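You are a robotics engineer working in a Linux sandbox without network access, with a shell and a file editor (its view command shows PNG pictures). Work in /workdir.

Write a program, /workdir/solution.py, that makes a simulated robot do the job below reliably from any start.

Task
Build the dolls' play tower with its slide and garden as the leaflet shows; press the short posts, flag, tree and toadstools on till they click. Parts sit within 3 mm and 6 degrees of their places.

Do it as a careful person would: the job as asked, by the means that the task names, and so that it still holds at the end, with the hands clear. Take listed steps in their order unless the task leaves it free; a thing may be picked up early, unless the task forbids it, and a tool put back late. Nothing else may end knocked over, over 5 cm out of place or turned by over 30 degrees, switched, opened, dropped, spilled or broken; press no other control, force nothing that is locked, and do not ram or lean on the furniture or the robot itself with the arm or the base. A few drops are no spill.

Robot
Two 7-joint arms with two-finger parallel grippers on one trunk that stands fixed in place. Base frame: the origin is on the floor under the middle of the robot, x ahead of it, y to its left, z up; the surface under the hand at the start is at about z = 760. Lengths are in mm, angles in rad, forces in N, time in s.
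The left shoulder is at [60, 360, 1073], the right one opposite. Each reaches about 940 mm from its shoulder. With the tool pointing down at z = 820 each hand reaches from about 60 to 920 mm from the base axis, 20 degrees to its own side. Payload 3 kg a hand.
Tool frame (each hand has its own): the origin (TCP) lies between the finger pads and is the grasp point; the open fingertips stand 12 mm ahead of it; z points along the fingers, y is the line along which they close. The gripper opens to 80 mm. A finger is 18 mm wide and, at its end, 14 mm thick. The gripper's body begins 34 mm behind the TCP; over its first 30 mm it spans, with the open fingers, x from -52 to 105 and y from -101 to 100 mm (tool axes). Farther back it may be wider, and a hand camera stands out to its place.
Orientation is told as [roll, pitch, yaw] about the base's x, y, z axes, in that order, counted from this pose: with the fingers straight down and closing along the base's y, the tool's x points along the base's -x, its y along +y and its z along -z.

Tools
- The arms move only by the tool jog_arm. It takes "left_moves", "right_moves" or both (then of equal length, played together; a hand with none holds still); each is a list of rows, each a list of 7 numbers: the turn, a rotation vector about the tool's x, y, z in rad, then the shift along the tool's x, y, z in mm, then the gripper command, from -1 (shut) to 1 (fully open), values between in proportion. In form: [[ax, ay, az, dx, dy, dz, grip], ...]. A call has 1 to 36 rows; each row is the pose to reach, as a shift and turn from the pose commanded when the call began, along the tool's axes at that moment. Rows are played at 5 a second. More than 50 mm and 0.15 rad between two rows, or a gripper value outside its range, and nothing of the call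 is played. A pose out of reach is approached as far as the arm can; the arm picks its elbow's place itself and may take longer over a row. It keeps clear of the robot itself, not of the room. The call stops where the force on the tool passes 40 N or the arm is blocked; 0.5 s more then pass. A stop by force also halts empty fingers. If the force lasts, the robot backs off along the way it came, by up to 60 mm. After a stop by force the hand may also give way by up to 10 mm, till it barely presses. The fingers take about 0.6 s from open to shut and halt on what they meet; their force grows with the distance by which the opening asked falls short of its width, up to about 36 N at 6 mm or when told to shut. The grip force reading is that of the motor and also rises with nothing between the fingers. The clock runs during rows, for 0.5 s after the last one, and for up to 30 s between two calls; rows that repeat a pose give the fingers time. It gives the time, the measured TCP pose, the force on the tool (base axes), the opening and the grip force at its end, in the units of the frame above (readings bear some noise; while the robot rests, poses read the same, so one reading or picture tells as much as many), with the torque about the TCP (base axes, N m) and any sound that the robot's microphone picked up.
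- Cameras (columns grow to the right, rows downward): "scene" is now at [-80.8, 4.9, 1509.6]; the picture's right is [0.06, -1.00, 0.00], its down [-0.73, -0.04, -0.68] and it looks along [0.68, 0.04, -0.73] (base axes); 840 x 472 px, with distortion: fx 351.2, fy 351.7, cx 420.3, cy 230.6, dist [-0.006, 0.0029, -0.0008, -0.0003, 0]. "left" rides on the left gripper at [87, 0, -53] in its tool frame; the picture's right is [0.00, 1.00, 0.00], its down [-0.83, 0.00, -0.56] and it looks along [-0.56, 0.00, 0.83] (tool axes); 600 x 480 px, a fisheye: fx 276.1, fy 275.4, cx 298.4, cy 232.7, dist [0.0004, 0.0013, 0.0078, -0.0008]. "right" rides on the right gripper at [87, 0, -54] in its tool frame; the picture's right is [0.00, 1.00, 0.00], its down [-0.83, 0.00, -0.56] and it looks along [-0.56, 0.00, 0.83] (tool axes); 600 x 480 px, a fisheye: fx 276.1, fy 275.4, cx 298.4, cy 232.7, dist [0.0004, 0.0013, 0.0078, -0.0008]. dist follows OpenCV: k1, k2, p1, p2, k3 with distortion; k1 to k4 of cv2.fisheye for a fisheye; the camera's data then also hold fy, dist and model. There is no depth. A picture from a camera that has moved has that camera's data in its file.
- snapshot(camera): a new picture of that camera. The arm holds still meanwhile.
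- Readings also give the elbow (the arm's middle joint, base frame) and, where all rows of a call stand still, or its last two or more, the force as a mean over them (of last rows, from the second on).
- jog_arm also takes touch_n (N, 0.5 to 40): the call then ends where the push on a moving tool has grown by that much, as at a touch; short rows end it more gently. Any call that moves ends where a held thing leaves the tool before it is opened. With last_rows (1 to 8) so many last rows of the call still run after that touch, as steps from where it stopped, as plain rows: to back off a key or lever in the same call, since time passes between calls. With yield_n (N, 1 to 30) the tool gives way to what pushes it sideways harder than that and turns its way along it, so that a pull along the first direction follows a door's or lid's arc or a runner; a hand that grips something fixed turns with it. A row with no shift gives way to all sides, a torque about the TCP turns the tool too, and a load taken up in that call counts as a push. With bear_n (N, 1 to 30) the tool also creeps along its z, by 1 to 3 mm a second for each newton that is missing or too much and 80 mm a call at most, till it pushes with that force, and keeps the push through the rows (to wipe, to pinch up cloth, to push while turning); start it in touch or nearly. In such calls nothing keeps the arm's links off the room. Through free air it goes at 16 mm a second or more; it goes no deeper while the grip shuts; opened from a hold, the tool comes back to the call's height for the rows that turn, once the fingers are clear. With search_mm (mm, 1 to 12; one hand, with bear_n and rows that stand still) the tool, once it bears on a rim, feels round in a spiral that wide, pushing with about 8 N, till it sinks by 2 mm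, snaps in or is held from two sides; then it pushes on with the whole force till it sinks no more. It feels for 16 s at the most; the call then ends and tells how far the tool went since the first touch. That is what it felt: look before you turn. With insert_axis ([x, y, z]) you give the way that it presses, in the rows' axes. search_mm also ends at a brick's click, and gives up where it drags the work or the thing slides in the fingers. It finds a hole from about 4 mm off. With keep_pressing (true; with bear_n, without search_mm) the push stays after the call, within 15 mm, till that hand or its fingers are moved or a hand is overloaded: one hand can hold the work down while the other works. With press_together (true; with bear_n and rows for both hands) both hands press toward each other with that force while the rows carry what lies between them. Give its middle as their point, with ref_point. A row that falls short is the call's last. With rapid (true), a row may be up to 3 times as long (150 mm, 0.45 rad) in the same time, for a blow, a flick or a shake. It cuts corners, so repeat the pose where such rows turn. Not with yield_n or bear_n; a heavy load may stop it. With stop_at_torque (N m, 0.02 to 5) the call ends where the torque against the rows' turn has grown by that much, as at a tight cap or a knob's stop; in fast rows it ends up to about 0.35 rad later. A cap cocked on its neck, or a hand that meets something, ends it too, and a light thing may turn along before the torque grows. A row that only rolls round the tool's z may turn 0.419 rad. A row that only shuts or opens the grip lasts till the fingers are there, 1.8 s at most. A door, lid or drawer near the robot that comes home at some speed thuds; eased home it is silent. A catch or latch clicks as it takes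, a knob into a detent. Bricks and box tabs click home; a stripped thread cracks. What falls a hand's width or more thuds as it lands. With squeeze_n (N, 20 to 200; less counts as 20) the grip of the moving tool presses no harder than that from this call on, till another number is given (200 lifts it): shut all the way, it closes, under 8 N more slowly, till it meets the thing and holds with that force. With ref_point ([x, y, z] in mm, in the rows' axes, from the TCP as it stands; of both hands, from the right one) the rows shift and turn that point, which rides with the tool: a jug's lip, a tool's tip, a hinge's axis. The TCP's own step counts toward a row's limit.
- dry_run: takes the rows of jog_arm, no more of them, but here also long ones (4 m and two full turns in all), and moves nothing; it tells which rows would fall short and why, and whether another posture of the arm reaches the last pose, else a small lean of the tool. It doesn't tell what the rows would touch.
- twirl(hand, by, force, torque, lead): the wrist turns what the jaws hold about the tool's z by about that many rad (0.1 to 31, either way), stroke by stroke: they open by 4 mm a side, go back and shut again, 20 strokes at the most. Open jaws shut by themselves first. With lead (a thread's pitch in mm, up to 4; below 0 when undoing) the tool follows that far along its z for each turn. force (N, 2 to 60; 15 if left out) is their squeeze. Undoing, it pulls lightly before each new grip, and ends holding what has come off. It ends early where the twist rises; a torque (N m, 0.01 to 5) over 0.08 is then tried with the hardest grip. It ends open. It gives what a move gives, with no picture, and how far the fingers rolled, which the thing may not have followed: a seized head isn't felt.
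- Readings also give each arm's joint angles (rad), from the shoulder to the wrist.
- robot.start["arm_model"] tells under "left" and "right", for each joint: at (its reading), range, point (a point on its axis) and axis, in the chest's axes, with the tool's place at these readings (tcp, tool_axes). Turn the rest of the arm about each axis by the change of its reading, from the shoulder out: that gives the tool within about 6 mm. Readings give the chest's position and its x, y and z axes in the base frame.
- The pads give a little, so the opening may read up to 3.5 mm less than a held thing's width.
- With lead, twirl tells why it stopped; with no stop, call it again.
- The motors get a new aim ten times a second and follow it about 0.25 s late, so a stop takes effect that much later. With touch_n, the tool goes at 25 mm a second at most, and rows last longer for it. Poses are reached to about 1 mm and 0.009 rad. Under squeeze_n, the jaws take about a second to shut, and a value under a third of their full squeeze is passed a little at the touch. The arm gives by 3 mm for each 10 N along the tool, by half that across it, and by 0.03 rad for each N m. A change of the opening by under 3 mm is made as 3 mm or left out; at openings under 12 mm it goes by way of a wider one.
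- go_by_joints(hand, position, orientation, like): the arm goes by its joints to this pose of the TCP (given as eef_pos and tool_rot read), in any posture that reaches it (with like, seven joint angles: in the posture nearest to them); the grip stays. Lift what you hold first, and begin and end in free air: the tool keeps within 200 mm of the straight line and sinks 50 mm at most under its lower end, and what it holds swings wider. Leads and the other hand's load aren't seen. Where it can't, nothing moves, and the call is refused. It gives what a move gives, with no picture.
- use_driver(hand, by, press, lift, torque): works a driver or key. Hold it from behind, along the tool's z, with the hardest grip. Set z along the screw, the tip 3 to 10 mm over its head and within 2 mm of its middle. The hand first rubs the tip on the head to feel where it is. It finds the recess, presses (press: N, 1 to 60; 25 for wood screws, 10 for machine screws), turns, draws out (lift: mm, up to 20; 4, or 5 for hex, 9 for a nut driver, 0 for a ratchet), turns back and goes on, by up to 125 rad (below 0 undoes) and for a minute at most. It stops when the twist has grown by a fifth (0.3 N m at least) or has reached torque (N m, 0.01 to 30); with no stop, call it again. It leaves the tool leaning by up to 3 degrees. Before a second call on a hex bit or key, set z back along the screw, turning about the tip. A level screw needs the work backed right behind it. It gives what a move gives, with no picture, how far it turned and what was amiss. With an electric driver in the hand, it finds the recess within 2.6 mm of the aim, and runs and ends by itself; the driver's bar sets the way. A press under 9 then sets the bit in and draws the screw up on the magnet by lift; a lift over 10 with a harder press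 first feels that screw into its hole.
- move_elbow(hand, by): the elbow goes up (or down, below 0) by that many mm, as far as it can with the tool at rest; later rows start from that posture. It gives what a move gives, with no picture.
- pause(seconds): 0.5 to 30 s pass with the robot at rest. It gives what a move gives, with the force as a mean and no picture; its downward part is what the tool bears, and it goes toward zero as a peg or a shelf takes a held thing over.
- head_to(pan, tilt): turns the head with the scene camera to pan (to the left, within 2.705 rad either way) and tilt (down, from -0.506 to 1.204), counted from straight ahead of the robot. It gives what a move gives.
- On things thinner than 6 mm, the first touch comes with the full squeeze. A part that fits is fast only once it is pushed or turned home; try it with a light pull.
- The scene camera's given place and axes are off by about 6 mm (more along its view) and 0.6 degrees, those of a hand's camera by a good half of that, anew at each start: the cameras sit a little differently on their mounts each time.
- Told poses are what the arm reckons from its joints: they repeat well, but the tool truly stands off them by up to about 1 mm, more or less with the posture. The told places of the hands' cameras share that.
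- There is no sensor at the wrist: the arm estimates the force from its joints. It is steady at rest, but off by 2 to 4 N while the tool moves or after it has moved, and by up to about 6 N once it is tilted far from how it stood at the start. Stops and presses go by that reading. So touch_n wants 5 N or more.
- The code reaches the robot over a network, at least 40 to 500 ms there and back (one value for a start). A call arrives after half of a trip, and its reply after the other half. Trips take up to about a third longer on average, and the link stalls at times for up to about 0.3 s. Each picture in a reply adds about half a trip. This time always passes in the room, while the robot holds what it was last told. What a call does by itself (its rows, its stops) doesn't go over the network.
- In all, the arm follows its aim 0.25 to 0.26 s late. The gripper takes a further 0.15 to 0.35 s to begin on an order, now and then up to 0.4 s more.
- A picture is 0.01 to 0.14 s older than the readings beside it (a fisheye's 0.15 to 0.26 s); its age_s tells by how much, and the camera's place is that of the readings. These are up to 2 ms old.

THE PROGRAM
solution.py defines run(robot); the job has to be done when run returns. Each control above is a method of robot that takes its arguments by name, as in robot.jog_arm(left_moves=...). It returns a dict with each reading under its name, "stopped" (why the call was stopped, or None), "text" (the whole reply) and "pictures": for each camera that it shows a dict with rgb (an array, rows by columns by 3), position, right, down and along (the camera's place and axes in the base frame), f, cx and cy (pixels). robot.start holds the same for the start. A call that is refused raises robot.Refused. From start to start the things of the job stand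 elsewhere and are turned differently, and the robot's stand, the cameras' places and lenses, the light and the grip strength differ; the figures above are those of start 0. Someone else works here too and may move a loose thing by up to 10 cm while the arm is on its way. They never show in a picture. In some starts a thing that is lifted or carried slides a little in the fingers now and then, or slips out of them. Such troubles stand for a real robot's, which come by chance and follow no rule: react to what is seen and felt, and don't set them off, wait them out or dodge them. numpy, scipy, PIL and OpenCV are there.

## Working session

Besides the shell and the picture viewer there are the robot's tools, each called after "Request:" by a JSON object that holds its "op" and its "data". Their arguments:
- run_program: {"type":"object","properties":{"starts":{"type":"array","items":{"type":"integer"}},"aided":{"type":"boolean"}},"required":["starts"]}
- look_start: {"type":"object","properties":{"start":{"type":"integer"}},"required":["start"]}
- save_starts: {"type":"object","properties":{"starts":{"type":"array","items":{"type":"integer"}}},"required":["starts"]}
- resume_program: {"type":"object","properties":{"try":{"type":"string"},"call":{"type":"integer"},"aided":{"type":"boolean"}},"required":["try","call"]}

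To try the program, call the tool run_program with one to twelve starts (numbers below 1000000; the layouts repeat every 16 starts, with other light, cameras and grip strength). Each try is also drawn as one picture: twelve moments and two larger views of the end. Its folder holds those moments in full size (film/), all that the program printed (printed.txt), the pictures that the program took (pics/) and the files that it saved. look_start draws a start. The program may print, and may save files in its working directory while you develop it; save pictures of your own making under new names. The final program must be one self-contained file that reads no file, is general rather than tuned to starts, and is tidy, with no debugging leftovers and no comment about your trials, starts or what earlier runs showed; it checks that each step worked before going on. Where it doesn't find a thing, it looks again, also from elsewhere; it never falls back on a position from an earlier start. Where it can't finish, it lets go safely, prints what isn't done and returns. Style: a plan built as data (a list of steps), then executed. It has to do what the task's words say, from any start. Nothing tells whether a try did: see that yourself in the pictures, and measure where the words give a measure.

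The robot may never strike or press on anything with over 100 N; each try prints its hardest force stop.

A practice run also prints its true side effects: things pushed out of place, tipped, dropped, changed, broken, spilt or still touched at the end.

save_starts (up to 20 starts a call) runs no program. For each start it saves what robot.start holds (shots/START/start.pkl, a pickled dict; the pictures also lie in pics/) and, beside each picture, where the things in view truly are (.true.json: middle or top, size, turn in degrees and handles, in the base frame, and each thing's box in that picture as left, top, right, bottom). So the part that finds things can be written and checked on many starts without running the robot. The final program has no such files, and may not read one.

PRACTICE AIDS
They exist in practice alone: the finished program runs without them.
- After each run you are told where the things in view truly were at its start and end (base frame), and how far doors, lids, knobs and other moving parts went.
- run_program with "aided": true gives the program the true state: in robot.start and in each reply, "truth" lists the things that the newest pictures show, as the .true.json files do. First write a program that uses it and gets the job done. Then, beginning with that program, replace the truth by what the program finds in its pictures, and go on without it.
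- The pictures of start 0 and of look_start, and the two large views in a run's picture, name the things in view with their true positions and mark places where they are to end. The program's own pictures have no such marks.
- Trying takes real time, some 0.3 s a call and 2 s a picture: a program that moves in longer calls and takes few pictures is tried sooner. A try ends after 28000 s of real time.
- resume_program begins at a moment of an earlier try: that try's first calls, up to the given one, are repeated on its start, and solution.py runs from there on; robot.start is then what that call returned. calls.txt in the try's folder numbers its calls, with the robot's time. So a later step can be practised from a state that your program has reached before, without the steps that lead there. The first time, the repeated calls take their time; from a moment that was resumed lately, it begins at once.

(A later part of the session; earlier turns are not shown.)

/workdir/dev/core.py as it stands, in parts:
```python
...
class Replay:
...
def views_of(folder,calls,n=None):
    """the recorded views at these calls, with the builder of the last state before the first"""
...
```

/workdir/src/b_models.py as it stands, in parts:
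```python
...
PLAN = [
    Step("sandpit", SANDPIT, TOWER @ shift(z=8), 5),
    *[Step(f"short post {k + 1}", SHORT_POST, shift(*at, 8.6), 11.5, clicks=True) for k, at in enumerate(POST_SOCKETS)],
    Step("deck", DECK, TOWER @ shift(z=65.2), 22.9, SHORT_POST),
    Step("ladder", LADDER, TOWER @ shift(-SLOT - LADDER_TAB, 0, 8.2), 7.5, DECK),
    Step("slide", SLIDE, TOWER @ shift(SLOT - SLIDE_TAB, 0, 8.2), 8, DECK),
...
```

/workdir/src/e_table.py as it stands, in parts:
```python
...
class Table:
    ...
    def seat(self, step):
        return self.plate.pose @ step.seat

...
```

```bash
cd /workdir && cat src/b_models.py && cat src/d_arm.py
```

```text
# ---------------------------------------------------------------------------
# The kit (z = 0 at each part's foot)
# ---------------------------------------------------------------------------

@dataclass
class Pinch:
    """A way for the pads to hold a part."""
    point: tuple              # the middle between the pads
    width: float
    yaws: tuple = (0,)        # degrees about the part's z; at 0 the fingers close along its y
    backs: tuple = (2,)       # how far the TCP may stand back from the point, best first
    cost: float = 0.0
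    cant: float = 0.0         # by how many degrees a thin wall swings into line with pads that meet it askew
    tilts: tuple = (0, 180)   # the least and the most degrees by which the hand may lean from the part's z
    corner: float = 0.0       # how far the point lies toward the pads' lower corner, with the part on its side


@dataclass(eq=False)
class Kind:
    """A sort of thing: its shape, its colour and how it can be held."""
    name: str
    colour: str
    pieces: list              # what shows in that colour
    folds: int                # how many turns about z leave it alike; 0 if it is round
    pinches: list = field(default_factory=list)
    body: list = None         # the pieces of the solid, where they differ from those that show
    marks: list = field(default_factory=list)     # (pieces, colour) of patches on it
    screen: Shape = None      # a piece of another colour that may hide some of it
    holder: Shape = None      # what keeps it upright on its tray
    raised: float = 0.0       # how far above the tray's floor that is
    two_faced: bool = False   # whether it looks the same upside down
    pale: bool = False        # whether it is about as white as the table
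    head: tuple = None        # the height at which the fingertips can press it home, and their opening

    def __post_init__(self):
        spacing = 3 if np.ptp(np.vstack(self.pieces)) > 150 else 1.5
        self.looks = [(Shape(pieces, spacing), colour) for pieces, colour in [(self.pieces, self.colour)] + self.marks]
        self.solid = Shape(self.body or self.pieces, 3)
        count = self.folds or 24
        self.turns = [turn(z=2 * math.pi * k / count) for k in range(count)]
        foot = self.solid.corners[self.solid.corners[:, 2] < 0.5]
        self.feet = self.solid.corners - self.solid.surface.mean(0)
        self.stands = np.ptp(foot[:, :2], axis=0).min() > 12

    @cached_property
    def attitudes(self):
        """All the ways in which it can be turned, some 18 degrees apart."""
        rolls = np.arange(0, 2 * math.pi / self.folds, math.pi / 10) if self.folds else [0]
        return [turn(z=toward) @ turn(y=tilt) @ turn(z=roll) for tilt in np.linspace(0, math.pi, 11)
                for toward in np.linspace(0, 2 * math.pi, max(round(20 * math.sin(tilt)), 1), endpoint=False) for roll in rolls]

    def grounded(self, pose):
        """The pose, turned as it is, with the middle over the origin and the lowest point at z = 0."""
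        x, y, _ = apply(pose, self.solid.middle)
        return shift(-x, -y, -apply(pose, self.solid.corners)[:, 2].min()) @ pose

    def toppled(self, pose):
        """The pose in which it comes to rest when it is let go on a level floor, turned as given."""
        down = start = -pose[2, :3]
        for step in np.geomspace(0.06, 0.003, 400):
            foot = self.feet[np.argmax(self.feet @ down)]
            down = unit(down - step * unit(foot - (foot @ down) * down))
        return self.grounded(pose @ turning(down, start))


TOWER = shift(-38, 22)
CORNERS = [(-40, -40), (-40, 40), (40, -40), (40, 40)]
POST_SOCKETS = [(TOWER[0, 3] + x, TOWER[1, 3] + y) for x, y in CORNERS]
TREE_SOCKET = (92, -52)
TOADSTOOL_PINS = [(-84, -60), (-24, -60)]
STONES = [(14, -66), (33, -54), (52, -42)]
TRAY_FLOOR, PLATE_TOP, HOLDER_DEPTH = 4.0, 8.0, 11.0
FALLEN = (40, 140)            # the tilts of the pinches that are meant for a part on its side

TRAY_COUNT = 2
TRAY = Kind("tray", "sand", [box((-182, 182), (-90, 90), (0, 13))], 2)
TRAY_RIM = Shape([box((-182, 182), (side * 86, side * 90), (12, 13)) for side in (-1, 1)]
                 + [box((side * 178, side * 182), (-90, 90), (12, 13)) for side in (-1, 1)], 3)

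SOCKET, PIN = Shape([rod(10.2, -1, 11)], 3), Shape([rod(4, 0, 10)], 3)

LAWN = np.vstack([slab(rounded(130, 85, 14), (0, 7)), slab(rounded(129, 84, 13), (8,))])
PLATE = Kind(
    "plate", "lawn", [LAWN], 1,
    body=([LAWN] + [rod(9.5, 8, 20, *at) for at in POST_SOCKETS + [TREE_SOCKET]] + [rod(3.8, 8, 17.5, *at) for at in TOADSTOOL_PINS]
          + [apply(TOWER, wall) for wall in fourfold([box((23, 25.5), (-25.5, 25.5), (8, 13))])]),
    marks=[([apply(shift(*at) @ turn(z=0.5), rod(1, 8.07, 8.1) * [8, 6, 1]) for at in STONES], "sand")])
PLATE_HOLES = Shape([rod(5.3, 19.2, 19.23, *at) for at in POST_SOCKETS + [TREE_SOCKET]])

SANDPIT = Kind(
    "sandpit", "blue", [box((-22, 22), (-22, 22), (0, 18))], 4,
    [Pinch((x, 0, 13), 44, backs=(7, 9, 10.5), cost=abs(x) / 8) for x in (0, -8, 8)]
    + [Pinch((0, 0, 5), 44, backs=(7, 10.5), cost=1, tilts=(110, 180))])

SHORT_POST = Kind(
    "short post", "purple",
    [turned([(3.7, 0), (4.9, 1.3), (4.9, 11.3)]), rod(8.4, 11.3, 38.3), rod(8.1, 38.3, 56.4), turned([(5, 56.4), (5, 77.7), (3.2, 79.5)])],
    0, [Pinch((0, 0, 50), 15.6, backs=(4, 8, 10.5)), Pinch((0, 0, 67), 10, backs=(8, 10.5), cost=1, tilts=FALLEN),
        Pinch((0, 0, 25), 16.4, backs=(8, 10.5), cost=2, tilts=FALLEN)], holder=SOCKET, raised=1, head=(79.5, 0))

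TALL_POST = Kind(
    "tall post", "magenta", [rod(8.4, 0, 17), rod(7.8, 17, 81.5), turned([(5, 81.5), (5, 87.4), (3.4, 89.1)])],
    0, [Pinch((0, 0, 62), 15, backs=(3, 10.5)), Pinch((0, 0, 70), 15, backs=(3,), cost=0.3)]
    + [Pinch((0, 0, z), 15.5, backs=(8, 10.5), cost=1, tilts=FALLEN) for z in (72, 45, 25)], holder=PIN)

DECK = Kind(
    "deck", "yellow",
    fourfold([slab([(max(x, 46.5), y) for x, y in rounded(52, 52, 6) if x > 0], (0, 8.5)), box((16, 39.5), (-35, 35), (0, 8.5)),
              box((39.5, 46.5), (15.5, 34.2), (0, 8.5)), box((39.5, 46.5), (-34.2, -15.5), (0, 8.5))]),
    4, [Pinch((0, 34, 4), 36, yaws=(0, 180), backs=(7, 9.5)), Pinch((29.9, 29.9, 4), 57.4, yaws=(-45, 135), backs=(7, 9.5), cost=9)],
    holder=Shape(fourfold([box((-30, 30), (23, 29), (-8, 0))]), 3), raised=8, two_faced=True)

RAILING = Kind(
    "railing", "bright",
    [box((-13.5, 13.5), (-3, 3), (0, 8)), box((-28, 28), (-3, 3), (8, 15)), box((-28, 28), (-3, 3), (29.5, 35))]
    + [panel([(x - 4.5, 15), (x + 4.5, 15), (x + 4.5, 38.5), (x + 2.2, 42.5), (x - 2.2, 42.5), (x - 4.5, 38.5)], (-3, 3))
       for x in (-23.5, -7.9, 7.9, 23.5)],
    2, [Pinch((x, 0, 33), 6, backs=(3, 8, 11), cost=abs(x) / 2, cant=8) for x in (0, -21, 21)]
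    + [Pinch((0, 0, 30), 56, yaws=(90,), backs=(4, 10.5), cost=8),
       Pinch((0, 0, 31), 56, yaws=(90,), backs=(12.3,), cost=8, tilts=(45, 75), corner=6.5)],
    holder=Shape([box((-19, 19), (-7, 7), (-1, 8))], 3), raised=1, pale=True)
# Strips up one face at either end, and how it stands with the corner of its tab caught on the slot's rim at that end.
RAILING_ENDS = np.array([box(side * np.arange(19, 26, 2), (3,), np.arange(5, 17.1, 0.5)) for side in (-1, 1)])
RAILING_PERCHES = [shift(-25 * side, 0, 8) @ turn(y=-0.19 * side) @ shift(28 * side, 0, -8) for side in (-1, 1)]

ROOF = Kind(
    "roof", "teal",
    [np.vstack([box((-56.3, 56.3), (-56.3, 56.3), (9, 12.5)), box((-10.5, 10.5), (-10.5, 10.5), (38,))]), rod(10.7, 38, 50.5),
     turned([(3.8, 50.5), (3.8, 58.5), (2.9, 59.5)])] + [rod(10.2, 0, 9, *at) for at in CORNERS],
    4, [Pinch((0, 0, 45), 20, yaws=range(0, 90, 15), backs=(7.5, 10))])

TRUNK = Kind(
    "trunk", "brown",
    [turned([(3.7, 0), (5, 1.3), (5, 11.2)]), turned([(9.5, 11.2), (7.5, 17.5)]), turned([(7.5, 17.5), (7, 51)]),
     turned([(7, 51), (7.6, 57)]), turned([(3.9, 57), (3.9, 64.7), (3, 65.7)])],
    0, [Pinch((0, 0, 42), 15, backs=(3, 10.5))] + [Pinch((0, 0, z), 14.5, backs=(8, 10.5), cost=1, tilts=FALLEN) for z in (48, 28)],
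    holder=SOCKET, raised=1, head=(65.7, 0))

CROWN = Kind(
    "crown", "leaf", [turned([(12, 10), (20, 13.8), (22.6, 17), (23.1, 30.8), (19.5, 36.9), (10.2, 46.4)]), rod(8.4, 0, 10)],
    0, [Pinch((0, 0, 24), 45.5, backs=(3, 7, 9))], head=(46.2, 0))

CAP, STEM = turned([(15, 14.3), (15, 21), (11, 25), (7.1, 27.9)]), rod(9, 0, 14.3)
TOADSTOOL = Kind(
    "toadstool", "red", [CAP], 0, [Pinch((0, 0, 18), 29.5, backs=(3, 7, 9))],
    body=[CAP, STEM], screen=Shape([STEM], 3), head=(27.9, 0))

FLAG = Kind(
    "flag", "red", [turned([(7.6, 0), (7.6, 13.7), (2, 16)]), rod(1.8, 16, 40.2), panel([(0, 26), (22, 32.5), (0, 39.5)], (-0.7, 0.7))],
    1, [Pinch((0, 0, 9), 15.4, yaws=(0, 180), backs=(6, 8, 10.5))]
    + [Pinch((0, 0, 9), 15.4, yaws=(by, -by, 180 + by, 180 - by), backs=(6, 8), cost=by / 40) for by in (15, 30)]
    + [Pinch((0, 0, 7), 15.2, yaws=(*range(45, 136, 15), *range(225, 316, 15)), backs=(9, 11.5), cost=1, tilts=FALLEN)],
    holder=PIN, head=(16, 7))

LADDER = Kind(
    "ladder", "teal",
    both_sides([(-23.6, 0), (11, 0), (11, 78.5), (1, 78.5), (-23.6, 8)], 21.3, 24)
    + [box((x, x + 11), (-22, 22), (z - 1.25, z + 1.25)) for x, z in ((-18.6, 16.4), (-12.7, 32.9), (-7, 49.4))]
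    + [box((8.5, 27.3), (-24, 24), (65.8, 68.2)), box((20.4, 25), (-14, 14), (58.5, 65.8))],
    1, [Pinch((-2, 0, 58), 48, yaws=(0, 180), backs=(3, 8)), Pinch((-5, 0, 48), 48, yaws=(0, 180), backs=(3, 8), cost=0.5)]
    + [Pinch((-1, y, 42), 24, yaws=(90, 270), backs=(2, 6), cost=3, tilts=FALLEN) for y in (-22.6, 22.6)])
LADDER_TAB = 22.7

SLIDE_WALL = [(-46.6, 78.7), (-35, 74.5), (-24, 66.7), (-8, 51.7), (0, 43.9), (10, 34.8), (20, 27.3), (30, 21.5), (45, 16.5), (63, 13.5)]
SLIDE_BED = [(-46.6, 65.3), (-35, 61.1), (-24, 53.7), (-8, 39.1), (0, 31), (10, 21.7), (20, 13.7), (30, 8), (45, 2.5), (63, 0)]
SLIDE = Kind(
    "slide", "pink",
    [piece for part in strip(SLIDE_WALL, SLIDE_BED) for piece in both_sides(part, 22.5, 25)]
    + [panel(part, (-22.5, 22.5)) for part in strip([(x, z + 2.8) for x, z in SLIDE_BED], SLIDE_BED)]
    + both_sides([(-46.6, 0), (-24, 0), (-33, 34), (-46.6, 34)], 22.5, 25)
    + both_sides([(-46.6, 34), (-33, 34), (-30, 58), (-46.6, 66)], 22.5, 25)
    + [box((-63.8, -46.6), (-25, 25), (65.6, 68)), box((-61.8, -57), (-14, 14), (58, 65.6))],
    1, [Pinch((-28, 0, 63), 50, yaws=(0, 180), backs=(2, 6))]
    + [Pinch((-34, y, 69), 2.5, yaws=(0, 180), backs=(9, 11), cost=3, cant=13) for y in (-23.75, 23.75)]
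    + [Pinch((-38.3, y, 26), 16.5, yaws=(90, 270), backs=(4, 7), cost=3, tilts=FALLEN) for y in (-23.75, 23.75)])
SLIDE_TAB = -59.4

KIT = [(ROOF, 1), (DECK, 1), (SLIDE, 1), (LADDER, 1), (CROWN, 1), (SANDPIT, 1), (SHORT_POST, 4), (TALL_POST, 4),
       (TOADSTOOL, 2), (TRUNK, 1), (FLAG, 1), (RAILING, 2)]


# ---------------------------------------------------------------------------
# The plan: the leaflet's steps in their order
# ---------------------------------------------------------------------------

@dataclass(eq=False)
class Step:
    """One part goes to its seat, straight down."""
    name: str
    kind: Kind
    seat: np.ndarray          # in the plate's frame
    travel: float             # from where it first overlaps what takes it down to the seat
    host: Kind = None         # the parts that take it, if not the plate
    clicks: bool = False
    sways: bool = False       # whether it rests on posts that have play
    swivels: bool = False     # whether it has to point one way but can turn on its pin
    inspected: bool = False   # whether all that is built is looked over after it

    @cached_property
    def shape(self):
        """The seated part in the plate's frame."""
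        return Shape([apply(self.seat, piece) for piece in self.kind.pieces])


SLOT = 43.0
PLAN = [
    Step("sandpit", SANDPIT, TOWER @ shift(z=8), 5),
    *[Step(f"short post {k + 1}", SHORT_POST, shift(*at, 8.6), 11.5, clicks=True) for k, at in enumerate(POST_SOCKETS)],
    Step("deck", DECK, TOWER @ shift(z=65.2), 22.9, SHORT_POST),
    Step("ladder", LADDER, TOWER @ shift(-SLOT - LADDER_TAB, 0, 8.2), 7.5, DECK),
    Step("slide", SLIDE, TOWER @ shift(SLOT - SLIDE_TAB, 0, 8.2), 8, DECK),
    Step("railing 1", RAILING, TOWER @ shift(0, -SLOT, 66), 8, DECK),
    Step("railing 2", RAILING, TOWER @ shift(0, SLOT, 66), 8, DECK, inspected=True),
    *[Step(f"tall post {k + 1}", TALL_POST, shift(*at, 73.6), 14.3, SHORT_POST) for k, at in enumerate(POST_SOCKETS)],
    Step("roof", ROOF, TOWER @ shift(z=154.6), 8, TALL_POST, sways=True),
    Step("trunk", TRUNK, shift(*TREE_SOCKET, 8.7), 11.5, clicks=True),
    Step("flag", FLAG, TOWER @ shift(z=205.5), 8.5, ROOF, clicks=True, sways=True, swivels=True),
    *[Step(f"toadstool {k + 1}", TOADSTOOL, shift(*at, 8), 9.5, clicks=True) for k, at in enumerate(TOADSTOOL_PINS)],
    Step("crown", CROWN, shift(*TREE_SOCKET, 65.7), 9, TRUNK, clicks=True, inspected=True),
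]


# ---------------------------------------------------------------------------
# The arms
# ---------------------------------------------------------------------------

FULL_OPENING = 80.0
WRIST_BACK, WRIST_OFFSET = 207.0, 88.0
UPPER_ARM, FOREARM = 326.6, 392.8
SHORTEST_STRETCH, LONGEST_STRETCH = 220.0, 708.0
SPIN_RANGE = (-201 * DEG, 112 * DEG)
LEAST_BEND = 45 * DEG         # between the fingers and the line from the shoulder to the wrist
GREATEST_SWIVEL = 28 * DEG    # of the elbow from its highest place
WOUND = 2.3                   # a first joint beyond this has swung round behind the upper arm and is near its limit
NEUTRAL_HAND, NEUTRAL_JOINTS = (580, 400), [0.0, 0.0, 0.0, 2.0, 0.0, 1.1, 0.0]
PARKED_HAND, PARKED_FOREARM = (380, 520), (170, 400)      # ahead and to the arm's own side
ARM_GAP = 270.0               # from the wrist to the other arm's parked forearm
GIVE = 0.55                   # mm for each newton
GUARD = 9.0                   # the force at which a move near things ends
TOUCHED, OVERLOADED, LEFT_THE_TOOL = "changed by as much as was asked", "passed its limit", "left the tool"


@cache
def hand_boxes(opening):
    """The hand as (lowest corner, highest corner) of boxes in the tool's frame, each mirrored in y; pads first."""
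    inner = opening / 2
    return np.array([
        [(-9, inner, -7), (9, inner + 14, 12)],
        [(-10, inner + 1, -15), (10, inner + 19, -7)],
        [(-11, inner + 3, -34), (11, inner + 26, -15)],
        [(-22, -103, -75), (22, 103, -34)],
        [(-32, -103, -112), (32, 103, -75)],
        [(-53, -17, -85), (-20, 17, -44)],
        [(75, -15, -88), (112, 15, -46)],
        [(20, -15, -105), (100, 15, -80)],
        [(-46, -90, -160), (46, 90, -112)],
        [(-48, -48, -270), (48, 48, -160)],
    ], np.float32)


# The dark pads as they show with the fingers wide open.
OPEN_PADS = [Shape([box((-9.3, 9.9), (side * 40.55, side * 49.1), (-5.5, 8.5))]) for side in (1, -1)]


def hand_in_view(opening):
    """The fingers and the palm, which hide a part of each picture."""
    pieces = [box(*corners.T) for corners in hand_boxes(opening)[:4]]
    return Shape(pieces + [piece * [1, -1, 1] for piece in pieces[:3]], 200)


class Trouble(Exception):
    """A move or a check that did not work."""


class Changed(Trouble):
    """Something is no longer where it was."""


class Arm:
    """One arm with its gripper and camera: what it can reach, and the calls that move it."""

    def __init__(self, robot, name):
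        self.robot, self.name = robot, name
        self.side = 1 if name == "left" else -1
        self.shoulder = np.add(robot.start["chest position"], robot.start["arm_model"][name]["point"][1])
        self.clicks = 0
        self._read(robot.start)
        self.opening = FULL_OPENING
        self.camera = inverse(self.pose) @ told_pose(robot.start["pictures"][name])
        self.mount = np.eye(4)
        self.white_balance = white_balance(robot.start["pictures"][name])
        self.failures = []        # the tool's poses at which something did not work

    def _read(self, reply):
        self.reply = reply
        self.pose = shift(*reply[f"{self.name}_eef_pos"])
        self.pose[:3, :3] = Rotation.from_euler("xyz", reply[f"{self.name}_tool_rot"]).as_matrix() @ FINGERS_DOWN[:3, :3]
        self.width = reply[f"{self.name}_width"]
        self.force = np.array(reply[f"{self.name}_ft_force"], float)
        self.elbow = np.array(reply[f"{self.name}_elbow"], float)
        self.wound = abs(reply[f"{self.name}_joint angles"][0]) > WOUND
        self.clicks += any(sound in str(reply.get("heard")) for sound in ("snap", "click"))
        if reply.get("heard"):
            trace("heard", reply["heard"])

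    def _inward(self, position, axis):
        """The direction across the tool's axis in which the wrist joins the forearm."""
        toward = self.shoulder - position + WRIST_BACK * axis
        return unit(toward - axis * (toward @ axis))

    def wrist(self, pose):
        position, axis = pose[:3, 3], pose[:3, 2]
        return position - WRIST_BACK * axis + WRIST_OFFSET * self._inward(position, axis)

    def stretch(self, pose):
        return float(np.linalg.norm(self.wrist(pose) - self.shoulder))

    def spin(self, pose):
        """About the angle of the last joint, counted alike for both arms."""
        inward = self._inward(pose[:3, 3], pose[:3, 2])
        middle = sum(SPIN_RANGE) / 2
        return wrap(self.side * math.atan2(inward @ pose[:3, 1], inward @ pose[:3, 0]) - middle) + middle

    def posed(self, position, axis, spin):
        """The tool's pose with this position, direction and angle of the last joint."""
        inward = self._inward(position, axis)
        pose = shift(*position)
        pose[:3, :3] = np.column_stack([inward, np.cross(axis, inward), axis])
        return pose @ turn(z=-self.side * spin)

    def gap_to_other(self, pose):
        x, y, _ = apply(pose, -UP * WRIST_BACK)
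        return math.dist((x, -self.side * y), PARKED_FOREARM)

    def reaches(self, pose, leeway=0.0):
        """Whether the pose is within the arm's limits, widened by so many mm or degrees."""
        return (SHORTEST_STRETCH - leeway < self.stretch(pose) < LONGEST_STRETCH + leeway
                and SPIN_RANGE[0] - leeway * DEG < self.spin(pose) < SPIN_RANGE[1] + leeway * DEG
                and pose[:3, 2] @ unit(apply(pose, -UP * WRIST_BACK) - self.shoulder) < math.cos(LEAST_BEND - leeway * DEG)
                and self.gap_to_other(pose) > ARM_GAP - leeway)

    def drawn_in(self, pose):
        """The pose, moved level toward the shoulder or away from it as far as is needed to reach it."""
        offset = self.wrist(pose) - self.shoulder
        least, most = (math.sqrt(max(span ** 2 - offset[2] ** 2, 0)) for span in (SHORTEST_STRETCH + 100, LONGEST_STRETCH - 2))
        return shift(*unit(offset[:2]) * np.clip(np.linalg.norm(offset[:2]), least, most) - offset[:2]) @ pose

    def forearm(self, pose):
        """Points along the forearm, from the wrist on, with the elbow up."""
        wrist = self.wrist(pose)
        span = np.linalg.norm(self.shoulder - wrist)
        along = (self.shoulder - wrist) / span
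        cosine = min((FOREARM ** 2 + span ** 2 - UPPER_ARM ** 2) / (2 * FOREARM * span), 1)
        direction = cosine * along + 0.5 * math.sqrt(1 - cosine ** 2) * unit(UP - along * along[2])
        return wrist + np.outer([0, 70, 140, 210], direction)

    def between(self, start, goal, share):
        """The pose a share of the way from start to goal that keeps the last joint in its range."""
        spins = self.spin(start), self.spin(goal)
        if angle_between(start, goal) < 0.3 and abs(spins[1] - spins[0]) < math.pi:
            return blend(start, goal, share)
        position, axis, spin = (a + (b - a) * share for a, b in ((start[:3, 3], goal[:3, 3]), (start[:3, 2], goal[:3, 2]), spins))
        return self.posed(position, unit(axis), spin)

    def through(self, waypoints, step, angle=0.14):
        """Poses through the waypoints, with the first of them, no farther apart than step and angle."""
        poses = waypoints[:1]
        for start, goal in zip(waypoints, waypoints[1:]):
            count, leg = math.ceil(max(distance(start, goal) / step, 1)), None
            while not leg or max(map(angle_between, leg, leg[1:])) > angle:
                leg = [self.between(start, goal, share) for share in np.linspace(0, 1, count + 1)]
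                count += 1 + count // 8
            if distance(start, goal) > 0.01 or angle_between(start, goal) > 1e-4:
                poses += leg[1:]
        return poses

    def outlook(self, target, distance_off, spin, tilt):
        """The tool's pose from which the camera looks at the target, as nearly as the arm reaches."""
        toward = target - self.shoulder
        pose = turn(z=math.atan2(toward[1], toward[0]) + self.side * spin) @ turn(y=tilt) @ FINGERS_DOWN
        pose[:3, 3] = target - apply(pose @ self.camera, UP * distance_off)
        return self.drawn_in(pose)

    def _rows(self, poses):
        steps = [inverse(self.pose) @ pose for pose in poses]
        return [[*map(float, rotation_vector(step)), *map(float, step[:3, 3]), self.opening / 40 - 1] for step in steps]

    def _order(self, control, **arguments):
        try:
            self._read(control(**arguments))
        except self.robot.Refused as refusal:
            raise Trouble(f"refused: {refusal}") from refusal

    def play(self, poses, **options):
        """Plays the poses as rows. Gives the reason if the arm stopped on the way."""
        for first in range(0, len(poses), 36):
            if first:
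                self.expect(poses[first - 1])
            self._order(self.robot.jog_arm, **{f"{self.name}_moves": self._rows(poses[first:first + 36])}, **options)
            if self.reply["stopped"]:
                return self.reply["stopped"]
        return None

    def raise_elbow(self):
        """Brings an elbow that has sunk to one side up again, where the reach and the room are reckoned for it."""
        along = unit(self.wrist(self.pose) - self.shoulder)
        out, up = (unit(way - along * (way @ along)) for way in (self.elbow - self.shoulder, UP))
        if out @ up < math.cos(GREATEST_SWIVEL):
            e0, p0 = self.elbow, self.pose; q0 = self.reply[f"{self.name}_joint angles"]  # dev
            self._order(self.robot.move_elbow, hand=self.name, by=300)
            trace("elbow", self.name, round(math.acos(out @ up) / DEG), e0.round(), self.elbow.round(), round(distance(p0, self.pose), 1), np.array(q0), np.array(self.reply[f"{self.name}_joint angles"]))

    def unwind(self, pose):
        """Goes to a pose in free air by the joints, into the posture that the reach is reckoned for."""
        orientation = Rotation.from_matrix((pose @ FINGERS_DOWN)[:3, :3]).as_euler("xyz")
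        q0, p0 = self.reply[f"{self.name}_joint angles"], self.pose  # dev
        self._order(self.robot.go_by_joints, hand=self.name, position=pose[:3, 3].tolist(), orientation=orientation.tolist(),
                    like=NEUTRAL_JOINTS)
        trace("unwound", self.name, np.array(q0), np.array(self.reply[f"{self.name}_joint angles"]), round(distance(p0, pose), 1), round(distance(self.pose, pose), 1), self.reply["stopped"])

    def path(self, waypoints, step):
        """Rows through the waypoints, easing round each."""
        poses = []
        for start, goal in zip([self.pose] + waypoints, waypoints):
            leg = self.through([start, goal], step)[1:]
            poses += leg + leg[-1:]
        return poses + waypoints[-1:]

    def expect(self, goal):
        if distance(self.pose, goal) > 10 or angle_between(self.pose, goal) > 0.07:
            trace("short", distance(self.pose, goal), angle_between(self.pose, goal), self.reply["text"][-300:])
            raise Trouble("the arm fell short")

    def move(self, waypoints, step):
        stopped = self.play(self.path(waypoints, step))
        if stopped:
            raise Trouble(stopped)
        self.expect(waypoints[-1])

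    def touch(self, poses, force):
        """Plays the poses till the force has grown by so much. Tells whether it has."""
        stopped = self.play(poses, touch_n=force)
        if stopped and TOUCHED not in stopped and OVERLOADED not in stopped:
            raise Trouble(stopped)
        return bool(stopped)

    def ease(self, waypoints, step=20.0):
        """Moves near things, and gives up if something resists twice in the same place."""
        poses, touched = self.path(waypoints, step), []
        while self.touch(poses, GUARD) and distance(self.pose, waypoints[-1]) > 2:
            trace("touched", round(distance(waypoints[-1], self.pose), 1), self.force)
            if len(touched) > 2 or any(distance(place, self.pose) < 2 for place in touched):
                raise Trouble("the hand met something")
            touched.append(self.pose)
            poses = poses[min(range(len(poses)), key=lambda k: distance(poses[k], self.pose)):]
        self.expect(waypoints[-1])

    def push(self, way, force):
        """Goes slowly along a vector till the force has grown by so much. Tells whether it has."""
        return self.touch(self.path([shift(*way) @ self.pose], 1.0), force)

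    def press(self, force):
        """Presses down from a touch, a little toward the shoulder, since the arm gives way outward under load."""
        inward = unit((self.shoulder - self.pose[:3, 3]) * [1, 1, 0])
        missing = max(force - max(self.force[2], 0), 5)
        start, way = self.pose, (0.15 * inward - UP) * (GIVE * missing + 3)
        if not self.push(way, missing):
            # Rows count from the pose that was asked, which now lies beyond the one that the hand has.
            self.play([shift(*(self.pose - start)[:3, 3] - way) @ self.pose])

    def grip(self, opening):
        self.opening = float(np.clip(opening, 0, FULL_OPENING))
        self.play([self.pose] * 2)

    def look(self):
        view = View(self.robot.snapshot(camera=self.name)["pictures"][self.name], self)
        self.pose = view.tool = view.told @ inverse(self.camera)
        view.hand = hand_in_view(self.width)
        return view
```

```bash
cd /workdir && cat dev/rec.py && echo ------- && cat dev/exp.py && echo ------- && cat dev/mk69.py && echo ------ && cat dev/core.py && ls dev dev/st && cat build.sh
```

```text
# dev only: records replies for replay, saves the state at each step for resuming
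import pickle as _pk, traceback as _tb, time as _tm, os as _os, json as _js
np.set_printoptions(precision=2,suppress=True,linewidth=200)
_R=[None]
_LOG=open('trace.txt','w')
def trace(*a): print(f'[{_R[0].base+len(_R[0].log)}]' if _R[0] else '',*a,file=_LOG,flush=True)
class _Rec:
    def __init__(s,r): s._r=r; s.start=r.start; s.Refused=r.Refused; s.log=[]; s.base=0
    def __getattr__(s,name):
        f=getattr(s._r,name)
        def call(**kw):
            try: rep=f(**kw)
            except s.Refused as e:
                s.log.append((name,kw,('refused',str(e)))); trace('REFUSED',name,e); raise
            d=dict(rep)
            if d.get('pictures'): d['pictures']={c:{**p,'rgb':cv2.imencode('.jpg',np.asarray(p['rgb']),[1,98,cv2.IMWRITE_JPEG_SAMPLING_FACTOR,cv2.IMWRITE_JPEG_SAMPLING_FACTOR_444])[1]} for c,p in d['pictures'].items()}
            s.log.append((name,kw,d)); return rep
        return call
_KINDS={k.name:k for k in [k for k,_ in KIT]+[TRAY,PLATE]}
class _P(_pk.Pickler):
    def persistent_id(s,o):
        if isinstance(o,Kind): return ('kind',o.name)
        if isinstance(o,Step) and any(o is x for x in PLAN): return ('step',o.name)
        if isinstance(o,_Rec): return ('robot',0)
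        if isinstance(o,type) and globals().get(o.__name__) is o and o.__module__==Kind.__module__: return ('cls',o.__name__)
class _U(_pk.Unpickler):
    def persistent_load(s,p):
        return {'kind':lambda n:_KINDS[n],'step':lambda n:[x for x in PLAN if x.name==n][0],'robot':lambda n:_R[0],'cls':lambda n:globals()[n]}[p[0]](p[1])
_run=run; _carry=Builder.carry_out
_CFG=_js.load(open('/workdir/dev/cfg.json'))
class _Stop(BaseException): pass
def _saving(self,step,*a):
    n=_R[0].base+len(_R[0].log)
    if step.name==_CFG.get('until'): raise _Stop()
    with open(f'state_{n}.pkl','wb') as f: _P(f).dump(self.__dict__)
    trace('state',step.name); return _carry(self,step,*a)
Builder.carry_out=_saving
def run(robot):
    r=_R[0]=_Rec(robot); t=_tm.time()
    try:
        if robot.start.get('clock',1)>0.5 and _CFG.get('state'):
            r.base=int(_CFG['state'].split('state_')[1].split('.')[0])
            def init(self,robot):
                self.__dict__.update(_U(open(_CFG['state'],'rb')).load())
                for a in self.arms:
                    a.robot=robot
                    if a.name+'_eef_pos' in robot.start: a._read(robot.start)
            Builder.__init__=init; Builder.prepare=lambda self:_CFG.get("inspect") and self.inspect()
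            def skipping(self,step,*a):
                if not any(p.step is step for p in self.table.parts): return _saving(self,step,*a)
            Builder.carry_out=skipping
            if _CFG.get('skip_inspect'): Builder.inspect=lambda self:None
        _run(r)
    except _Stop: pass
    except Exception as e: trace(_tb.format_exc()); print(repr(e))
    finally:
        _pk.dump((robot.start,r.log),open('rec.pkl','wb')); print('calls',len(r.log),'real s',round(_tm.time()-t),'cpu s',round(_tm.process_time()))
-------
def run(robot):
    r=_R[0]=_Rec(robot); r.base=_CFG['call']
    b=Builder.__new__(Builder); b.__dict__.update(_U(open(_CFG['state'],'rb')).load())
    for a in b.arms: a.robot=r; a._read(robot.start)
    arm=b.arms[1]; home=arm.pose; arm.opening=0.0; ims=[]
    def say(t): print(t,(arm.pose-home)[:3,3],arm.force,arm.width,np.array(arm.reply['right_wrist_torque']),(arm.reply['stopped'] or '')[:0])
    def shot():
        v=arm.look(); im=(np.clip(v.rgb,0,1)*255).astype(np.uint8)[::-1,::-1][40:340,170:430]; ims.append(im); return v
    def stuck():
        arm.move([shift(z=45)@home],20); shot(); w=arm.opening; arm.grip(0); s=arm.width>5; print('   STUCK' if s else '   FREE'); return s
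    def back():
        arm.move([shift(z=20)@home],10); arm.push(-UP*26,6); say('back')
    def down(f,mm=7): arm.push(-UP*mm,f); say(f'down {f}')
    def go(p,f=9): arm.touch(arm.path([p],1.5),f); say('go')
    def rows(items):
        out=[]
        for p,g in items:
            arm.opening=g; out+=arm._rows([p])
        arm._order(r.jog_arm,right_moves=out); say('rows')
    try:
        for name in _CFG['exp']:
            print('==',name[40:100]); exec(name); shot()
            if not stuck(): break
            back()
    except Exception as e: print(_tb.format_exc())
    cv2.imwrite('exp.png',np.hstack(ims)[...,::-1])
-------
from core import *
b,views=views_of('036_start69',[472,474],474)
t=b.table; flag=[p for p in t.parts if p.kind is FLAG][0]; step=flag.step; flag.step=None
b.check_seat(flag,step,views[0].arm,views)
print(angle_between(flag.pose,t.seat(step))/DEG,flag.clicked)
os.makedirs('/workdir/dev/st',exist_ok=True); save_state(b,'/workdir/dev/st/state_474.pkl')
------
import glob,pickle,sys,os,json,time
for _f in sorted(glob.glob('/workdir/src/[a-y]_*.py')):
    exec(compile(open(_f).read(),_f,'exec'))
class FakeRobot:
    class Refused(Exception): pass
    def __init__(s,start): s.start=start
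def save(name,rgb):
    if rgb.dtype!=np.uint8: rgb=(np.clip(rgb,0,1)*255).astype(np.uint8)
    cv2.imwrite('/workdir/pics/'+name+'.png',np.ascontiguousarray(rgb[...,::-1]))
def overlay(view,items,k=4,pad=14,size=None,flip=True,whole=False):
    """items: (shape, pose in camera frame)"""
    px=np.vstack([view.pixels(apply(T,s.outline(inverse(T)[:3,3],2000)[0])) for s,T in items]+[np.zeros((0,2))])
    px=px[(np.abs(px)<2000).all(1)]
    if whole or not len(px): lo=np.zeros(2);hi=view.size
    else: lo=np.maximum(px.min(0)-pad,0).astype(int); hi=np.minimum(px.max(0)+pad,view.size).astype(int)
    if size:
        k=min(size[0]/(hi-lo)[0],size[1]/(hi-lo)[1]); c=(lo+hi)/2; W,H=size
    else:
        c=(lo+hi)/2; W,H=((hi-lo)*k).astype(int)
    M=np.array([[k,0,W/2-k*c[0]],[0,k,H/2-k*c[1]]])
    if flip: M=np.array([[-k,0,W/2+k*c[0]],[0,-k,H/2+k*c[1]]])
    im=(np.clip(cv2.warpAffine(view.rgb,M,(int(W),int(H)),flags=cv2.INTER_CUBIC),0,1)*255).astype(np.uint8)
    for u in px@M[:,:2].T+M[:,2]:
        cv2.circle(im,(int(round(u[0]*16)),int(round(u[1]*16))),14 if k>1.6 else 6,(255,255,0),-1,cv2.LINE_AA,4)
    return im
def ortho(view,cam,o,ex,ey,w,h,res=5,step=10,grid=True):
    u=(np.arange(int(w*res))+.5)/res-w/2; v=h/2-(np.arange(int(h*res))+.5)/res
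    P=np.asarray(o,float)+u[None,:,None]*np.asarray(ex,float)+v[:,None,None]*np.asarray(ey,float)
    im=(np.clip(cv2.remap(view.rgb,view.pixels(apply(inverse(cam),P)).astype(np.float32),None,cv2.INTER_CUBIC),0,1)*255).astype(np.uint8)
    if grid:
      for k in range(-60,61):
        x=int(round((k*step+w/2)*res-.5)); y=int(round((h/2-k*step)*res-.5))
        if 0<=x<im.shape[1]:
            im[::4,x]=(255,255,255) if k else (0,0,255); cv2.putText(im,str(k*step),(x+2,12),0,.4,(0,0,0),1)
        if 0<=y<im.shape[0]:
            im[y,::4]=(255,255,255) if k else (0,0,255); cv2.putText(im,str(k*step),(2,y-2),0,.4,(0,0,0),1)
    return im
def tile(ims,cols):
    H=max(i.shape[0] for i in ims); W=max(i.shape[1] for i in ims)
    ims=[np.pad(i,((0,H-i.shape[0]),(0,W-i.shape[1]),(0,0))) for i in ims]
    ims+= [np.zeros_like(ims[0])]*(-len(ims)%cols)
    return np.vstack([np.hstack(ims[i:i+cols]) for i in range(0,len(ims),cols)])
def truth(s):
    T={}
    for c in ['scene','left','right']:
        for t in json.load(open(f'/workdir/shots/{s}/pics/000_{c}.true.json'))['things']:
            T[(t['name'],tuple(t['centre']))]=t
    o={}
    for t in T.values(): o.setdefault(t['name'],[]).append(t)
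    return o
np.set_printoptions(precision=2,suppress=True,linewidth=160)
class Replay:
    class Refused(Exception): pass
    class End(BaseException): pass
    def __init__(s,folder,stop=None):
        f=glob.glob(f'/workdir/runs/{folder}/rec.pkl')[0]
        s.start,s.log=pickle.load(open(f,'rb')); s.n=0; s.stop=stop
    def __getattr__(s,name):
        def call(**kw):
            if s.n>=len(s.log) or s.n==s.stop: raise s.End()
            nm,k,rep=s.log[s.n]; s.n+=1
            if nm!=name: print('replay diverged at',s.n,nm,name); raise s.End()
            if isinstance(rep,tuple): raise s.Refused(rep[1])
            rep=dict(rep)
            if rep.get('pictures'): rep['pictures']={c:{**p,'rgb':cv2.imdecode(p['rgb'],1)} for c,p in rep['pictures'].items()}
            return rep
        return call
class _U(pickle.Unpickler):
    def persistent_load(s,p):
        K={k.name:k for k in [k for k,_ in KIT]+[TRAY,PLATE]}
        return {'kind':lambda n:K[n],'step':lambda n:[x for x in PLAN if x.name==n][0],'robot':lambda n:None,'cls':lambda n:globals()[n]}[p[0]](p[1])
@cache
def _wb(folder): return {a:white_balance(p) for a,p in Replay(folder).start['pictures'].items()}
def state(folder,n,robot=None):
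    b=Builder.__new__(Builder); b.__dict__.update(_U(open(glob.glob(f'/workdir/runs/{folder}/state_{n}.pkl')[0],'rb')).load())
    for a in b.arms:
        a.robot=robot
        if not hasattr(a,'white_balance'): a.white_balance=_wb(folder)[a.name]
    return b
def trace(*a): print(*a)
def tilt_of(g): return round(math.degrees(math.atan2(g.tool[2,0],-g.tool[2,2])))
def replay(folder,n,stop,show=None):
    """runs the builder on recorded replies from state n up to call stop; gives builder and the views with snapshots of hold/table"""
    R=Replay(folder); base=0
    if R.start.get('clock',1)>0.5: base=min(int(f.split('state_')[1][:-4]) for f in glob.glob(f'/workdir/runs/{folder}/state_*.pkl'))
    R.n=n-base; R.stop=stop-base; b=state(folder,n,R); seen={}; _l=Arm.look; _p=Arm.play; last=[None]
    def note():
        if last[0]:
            k,v=last[0]; seen[k]=(v,[(t.kind,t.pose.copy()) for t in b.table.things]); last[0]=None
    def look(self):
        note(); v=_l(self); last[0]=(R.n+base,v); return v
    def play(self,*a,**k):
        note(); return _p(self,*a,**k)
    Arm.look=look; Arm.play=play
    try:
        for st in b.open_steps(): b.carry_out(st)
    except R.End: pass
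    except Trouble as e: print('Trouble',e)
    finally: note(); Arm.look=_l; Arm.play=_p
    return b,seen
def shown(seen,k,names,size=(420,420),also=(),pad=25):
    v,things=seen[k]; cam=inverse(v.pose)
    c=[(np.linalg.norm(p[:3,3]-v.tool[:3,3]),kd,p) for kd,p in things if kd.name in names]
    _,kd,p=min(c,key=lambda x:x[0])
    return overlay(v,[(kd.looks[0][0],cam@p)]+[(sh,cam@things[-1][1]) for sh in also],size=size,pad=pad)
def views_of(folder,calls,n=None):
    """the recorded views at these calls, with the builder of the last state before the first"""
    ns=sorted(int(f.split('state_')[1][:-4]) for f in glob.glob(f'/workdir/runs/{folder}/state_*.pkl'))
    b=state(folder,n or max([k for k in ns if k<=calls[0]] or ns[:1])); R=Replay(folder); base=ns[0] if R.start.get('clock',1)>0.5 else 0; out=[]
    for c in calls:
        while R.log[c-1-base][0]!='snapshot': c+=1
        nm,k,rep=R.log[c-1-base]; arm=[a for a in b.arms if a.name==k['camera']][0]; p=rep['pictures'][arm.name]
        w=next((r[arm.name+'_width'] for _,_,r in R.log[c-1-base::-1] if arm.name+'_width' in r),80.)
        v=View({**p,'rgb':cv2.imdecode(p['rgb'],1)},arm); v.tool=v.told@inverse(arm.camera); v.hand=hand_in_view(w); out.append(v)
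    return b,out
def both(v,kind,pose,size=(330,330),pad=30):
    import copy
    it=[(kind.looks[0][0],inverse(v.pose)@pose)]; w=copy.copy(v); w.rgb=np.repeat(v.likely(kind.colour)[...,None],3,2)*.7
    return [overlay(v,it,size=size,pad=pad),overlay(w,it,size=size,pad=pad)]
class _P(pickle.Pickler):
    def persistent_id(s,o):
        if isinstance(o,Kind): return ('kind',o.name)
        if isinstance(o,Step): return ('step',o.name)
        if isinstance(o,Replay): return ('robot',0)
        if isinstance(o,type) and globals().get(o.__name__) is o and o.__module__==Kind.__module__: return ('cls',o.__name__)
def save_state(b,path):
    for a in b.arms: a.reply={k:v for k,v in a.reply.items() if k!='pictures'}
    with open(path,'wb') as f: _P(f).dump(b.__dict__)
dev:
__pycache__
again.py
cal1.py
cal6_left.pkl
cal6_right.pkl
cfg.json
clean.py
col1.py
col2.py
col3.py
colstat.py
core.py
drop.py
ds.py
dset.py
e1.py
e100.py
e101.py
e102.py
e103.py
e104.py
e2.py
e3.py
e4.py
e5.py
e52.py
e53.py
e54.py
ed.py
elb.py
elb2.py
ends.py
ev.py
ev2.py
ev3.py
exp.py
fall.py
fore.py
frompics.py
lib.py
mk69.py
o1.txt
o2.txt
pics.py
r2.py
r3.py
r4.py
r5.py
rec.py
refine.py
show.sh
sideview.py
st
synth.py
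t1.py
t10.py
t100.py
t101.py
t102.py
t103.py
t104.py
t105.py
t105b.py
t105c.py
t106.py
t107.py
t108.py
t11.py
t12.py
t13.py
t14.py
t15.py
t16.py
t17.py
t18.py
t19.py
t2.py
t20.py
t21.py
t22.py
t23.py
t24.py
t25.py
t26.py
t27.py
t28.py
t29.py
t3.py
t30.py
t31.py
t4.py
t40.py
t41.py
t42.py
t43.py
t44.py
t45.py
t46.py
t47.py
t48.py
t5.py
t50.py
t51.py
t52.py
t53.py
t6.py
t60.py
t61.py
t62.py
t63.py
t64.py
t65.py
t66.py
t67.py
t68.py
t69.py
t7.py
t70.py
t71.py
t72.py
t73.py
t8.py
t80.py
t81.py
t82.py
t83.py
t84.py
t85.py
t86.py
t87.py
t88.py
t89.py
t9.py
t90.py
t91.py
t92.py
t93.py
t94.py
t95.py
t96.py
t97.py
t98.py
t99.py
t_rail.py
t_rail2.py
tflag.py
tflag2.py
tflag3.py
tflag4.py
tflag5.py
tr.py
unused.py
x1.py
x2.py
x_survey.py
zs.py

dev/st:
state_219.pkl
state_229.pkl
state_290.pkl
state_389.pkl
state_406.pkl
state_474.pkl
state_543.pkl
state_556.pkl
#!/bin/bash
# build.sh [extra dev files]  -> solution.py
cd /workdir; cat src/[a-z]_*.py "$@" > solution.py; python -m py_compile solution.py && wc -l solution.py
```

```bash
cd /workdir && ls runs/036_start69 | head -50 && grep -n -A28 "== flag" runs/036_start69/trace.txt | head -80; sed -n 450,480p runs/036_start69/calls.txt | cut -c1-260
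```

```text
calls.txt
film
film.png
pics
printed.txt
rec.pkl
solution.py
state_105.pkl
state_125.pkl
state_147.pkl
state_168.pkl
state_192.pkl
state_212.pkl
state_237.pkl
state_261.pkl
state_286.pkl
state_319.pkl
state_341.pkl
state_367.pkl
state_390.pkl
state_410.pkl
state_430.pkl
state_454.pkl
state_474.pkl
state_496.pkl
state_518.pkl
state_55.pkl
trace.txt
352:[454] == flag flag right 0 0 (0, 0, 9) 1.8
353-[458] part [-0.12  0.26  0.15  0.    0.   -0.01] 0.96 0.97 339
354-[463] hold [-0.2  0.  -0.2] [-0.1 -0.1 -0. ] 0.84 0.97 137 
355-[463] plate [-0.35 -1.11 -0.12] [ 0.   -0.01 -0.01] 0.87 217
356-[463] host [0.56 1.63 0.12] [ 0.04 -0.01 -0.06] 0.74 399
357-[463] off [-1.58 -0.57 57.32] 0.2
358-[465] hold [-0.2  0.  -0.2] [-0.1 -0.1 -0. ] 0.88 0.98 148 
359-[465] plate [-0.02 -0.45 -0.35] [ 0.01 -0.03 -0.09] 0.89 466
360-[465] host [0.67 1.93 0.31] [ 0.04 -0.1   0.17] 0.77 907
361-[465] off [ 0.28 -0.17 22.29] 0.2
362-[467] hold [-0.2  0.  -0.2] [-0.1 -0.1 -0. ] 0.85 0.97 141 
363-[467] plate [-0.1  -0.   -0.41] [ 0.01 -0.03  0.03] 0.86 501
364-[467] host [0.79 1.81 0.1 ] [-0.01 -0.23  0.23] 0.79 1046
365-[467] off [ 0.19 -0.23 13.03] 0.2
366-[467] lined [ 0.19 -0.23 13.03] 0.2
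367-[468] heard snap
368-[468] sunk [0.33 0.08 0.13] [ 0.7 -0.3  0.7]
369-[469] centred [-0.93 -1.88  0.  ] [-0.03  0.09 -0.01]
370-[472] released 0.84 0.89 168 0.05 0.10 13
371-[474] plate [ 0.59  0.44 -0.04] [ 0.   -0.02  0.09] 0.93 640
372-[474] placed flag [-0.25  1.41  0.03] [-0.32 -0.13  0.89] 0.76 0.96 229 plate [628.51 -27.97 760.  ]
373-[474] state toadstool 1
374-[474] == toadstool toadstool 1 right 24 24 (0, 0, 18) 3.1
375-[478] part [-1.27 -0.81  0.18  0.   -0.   -0.  ] 0.91 0.97 261
376-[483] hold [ 0.2  0.  -0.3] [-0.1  0.2 -0. ] 0.79 0.94 113 
377-[483] plate [0.25 1.42 0.47] [-0.03  0.   -0.16] 0.81 673
378-[483] off [ -5.64 -22.18  72.62] 0.4
379-[485] hold [ 0.1  0.  -0.2] [-0.1  0.1 -0. ] 0.85 0.98 121 
380-[485] plate [-0.2  -0.34  0.78] [-0.05  0.03  0.03] 0.77 1154
450 967.0 s jog_arm
451 969.8 s jog_arm
452 969.9 s snapshot
453 974.0 s jog_arm
454 974.1 s snapshot
455 981.5 s jog_arm
456 981.6 s snapshot
457 985.1 s jog_arm
458 985.2 s snapshot
459 988.4 s jog_arm
460 989.8 s jog_arm
461 991.4 s jog_arm
462 996.9 s jog_arm
463 997.0 s snapshot
464 999.7 s jog_arm
465 999.9 s snapshot
466 1001.7 s jog_arm
467 1001.8 s snapshot
468 1006.2 s jog_arm
469 1007.8 s jog_arm
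470 1009.0 s jog_arm
471 1011.8 s jog_arm
472 1011.9 s snapshot
473 1016.0 s jog_arm
474 1016.1 s snapshot
475 1025.4 s jog_arm
476 1025.5 s snapshot
477 1029.3 s jog_arm
478 1029.4 s snapshot
479 1032.5 s jog_arm
480 1033.9 s jog_arm
```

```bash
cd /workdir/dev && cat > mk69b.py <<'EOF'
from core import *
b,views=views_of('036_start69',[467],454)
t=b.table; v=views[0]; arm=v.arm
R=Replay('036_start69')
for c in (460,461,466,468,469,470,471):
    nm,k,rep=R.log[c-1]
    print(c,nm,{a:x for a,x in k.items() if 'moves' not in a},len(k.get('right_moves',[])),np.array(k['right_moves'][-1]))
    print('   ',rep['right_eef_pos'],rep['right_tool_rot'],rep['right_ft_force'],rep['right_wrist_torque'],rep['right_width'],rep['right_grip_force'],rep.get('heard'),rep['stopped'])
print(t.seat([s for s in PLAN if s.name=='flag'][0]))
print(v.tool)
EOF
python mk69b.py; cat tflag5.py; sed -n 1,60p ../runs/055_start69/trace.txt
```

```text
460 jog_arm {} 2 [ 0.  0.  0.  0.  0.  0. -1.]
    [644.8, -334.5, 779.8] [-0.002, 0.0, -1.486] [-0.2, 0.1, -0.2] [-0.09, -0.09, 0.11] 15.1 31.3 None None
461 jog_arm {'touch_n': 9.0} 4 [  0.     0.     0.     0.    -0.03 -14.    -1.  ]
    [644.9, -333.8, 793.0] [-0.002, 0.0, -1.486] [-0.5, -0.7, -0.5] [-0.13, 0.02, -0.03] 15.1 31.2 None None
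466 jog_arm {'touch_n': 9.0} 3 [-0.   -0.    0.    0.29  0.14  9.8  -1.  ]
    [590.0, -6.2, 993.8] [0.002, -0.007, 0.038] [0.1, 0.4, 0.3] [-0.2, 0.07, 0.07] 14.8 31.3 None None
468 jog_arm {'touch_n': 6} 22 [ 0.    0.    0.    0.13 -0.03 19.03 -1.  ]
    [589.8, -5.9, 980.7] [0.0, -0.007, 0.038] [0.7, -0.3, 0.7] [-0.11, 0.19, 0.04] 14.8 31.1 snap stopped in row 17 (right hand): the force on the tool changed by as much as was asked; the commanded pose now lies on the row's line, as far along as the tool got
469 jog_arm {'touch_n': 6} 5 [ 0.    0.    0.    1.   -1.84 -0.01 -1.  ]
    [588.9, -7.9, 980.9] [0.002, -0.007, 0.038] [-0.4, -0.2, 1.3] [-0.04, 0.17, -0.03] 14.8 31.3 None None
470 jog_arm {} 2 [ 0.    0.    0.    0.    0.    0.   -0.34]
    [588.8, -7.9, 980.9] [0.002, -0.007, 0.038] [-0.5, -0.3, 1.0] [-0.04, 0.14, -0.02] 26.7 0.0 None None
471 jog_arm {'touch_n': 9.0} 5 [  0.     0.     0.     0.     0.   -45.    -0.34]
    [588.4, -7.7, 1026.2] [0.002, -0.007, 0.038] [0.0, -1.9, 1.0] [-0.03, 0.01, -0.1] 26.7 0.0 None None
[[  1.    -0.04   0.   589.59]
 [  0.04   1.     0.    -6.27]
 [  0.     0.     1.   965.5 ]
 [  0.     0.     0.     1.  ]]
[[ -1.    -0.04   0.01 589.67]
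 [ -0.04   1.     0.    -6.22]
 [ -0.01   0.    -1.   993.6 ]
 [  0.     0.     0.     1.  ]]
from core import *
f=sys.argv[1]; n=int(sys.argv[2])
R=Replay(f); snaps=[k+1+n for k,(nm,_,_) in enumerate(R.log) if nm=='snapshot']
b,views=views_of(f,snaps,n)
t=b.table; flag=[p for p in t.parts if p.kind is FLAG][0]; ims=[]; seat=t.seat([s for s in PLAN if s.kind is FLAG][0])
for c,v in zip(snaps,views):
    pose,r=t.fitted([v],FLAG,seat,(3,3,3,.01,.01,.001),(14,8,4,2,2),flag)
    im=overlay(v,[(FLAG.looks[0][0],inverse(v.pose)@pose)],size=(300,330),pad=25); cv2.putText(im,f'{c}',(3,18),0,.6,(0,0,255),2); ims.append(im)
save('v',tile(ims,4))
[474] state flag
[478] part [-0.23  1.1   0.09 -0.    0.    0.01] 0.93 0.97 332
[481] turned -9.262636683681595 -9.579548298834867 [-1.3 -0.6  2. ] [-0.13, -0.04, 0.01]
[486] plate [0.18 0.29 0.04] [ 0.   -0.    0.02] 0.91 623
[486] placed flag [-0.36  0.72  0.91] [-0.33 -0.35  1.67] 0.81 0.93 301 plate [628.68 -27.68 760.  ]
[486] twist [(np.float64(9.8), np.float64(0.95)), (np.float64(8.0), np.float64(0.93))]
[490] part [-0.24  0.53  0.15 -0.    0.    0.01] 0.93 0.96 332
[493] turned -8.907366442319647 -9.385663657958935 [-0.2 -0.5  3.9] [-0.06, 0.06, 0.08]
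[498] plate [-0.13 -0.29 -0.09] [ 0.01 -0.01 -0.02] 0.92 643
[498] placed flag [-0.45  0.94  0.64] [-0.41 -0.2   1.17] 0.75 0.94 278 plate [628.55 -27.97 760.  ]
[498] twist [(np.float64(9.8), np.float64(0.93)), (np.float64(9.3), np.float64(0.94))]
```

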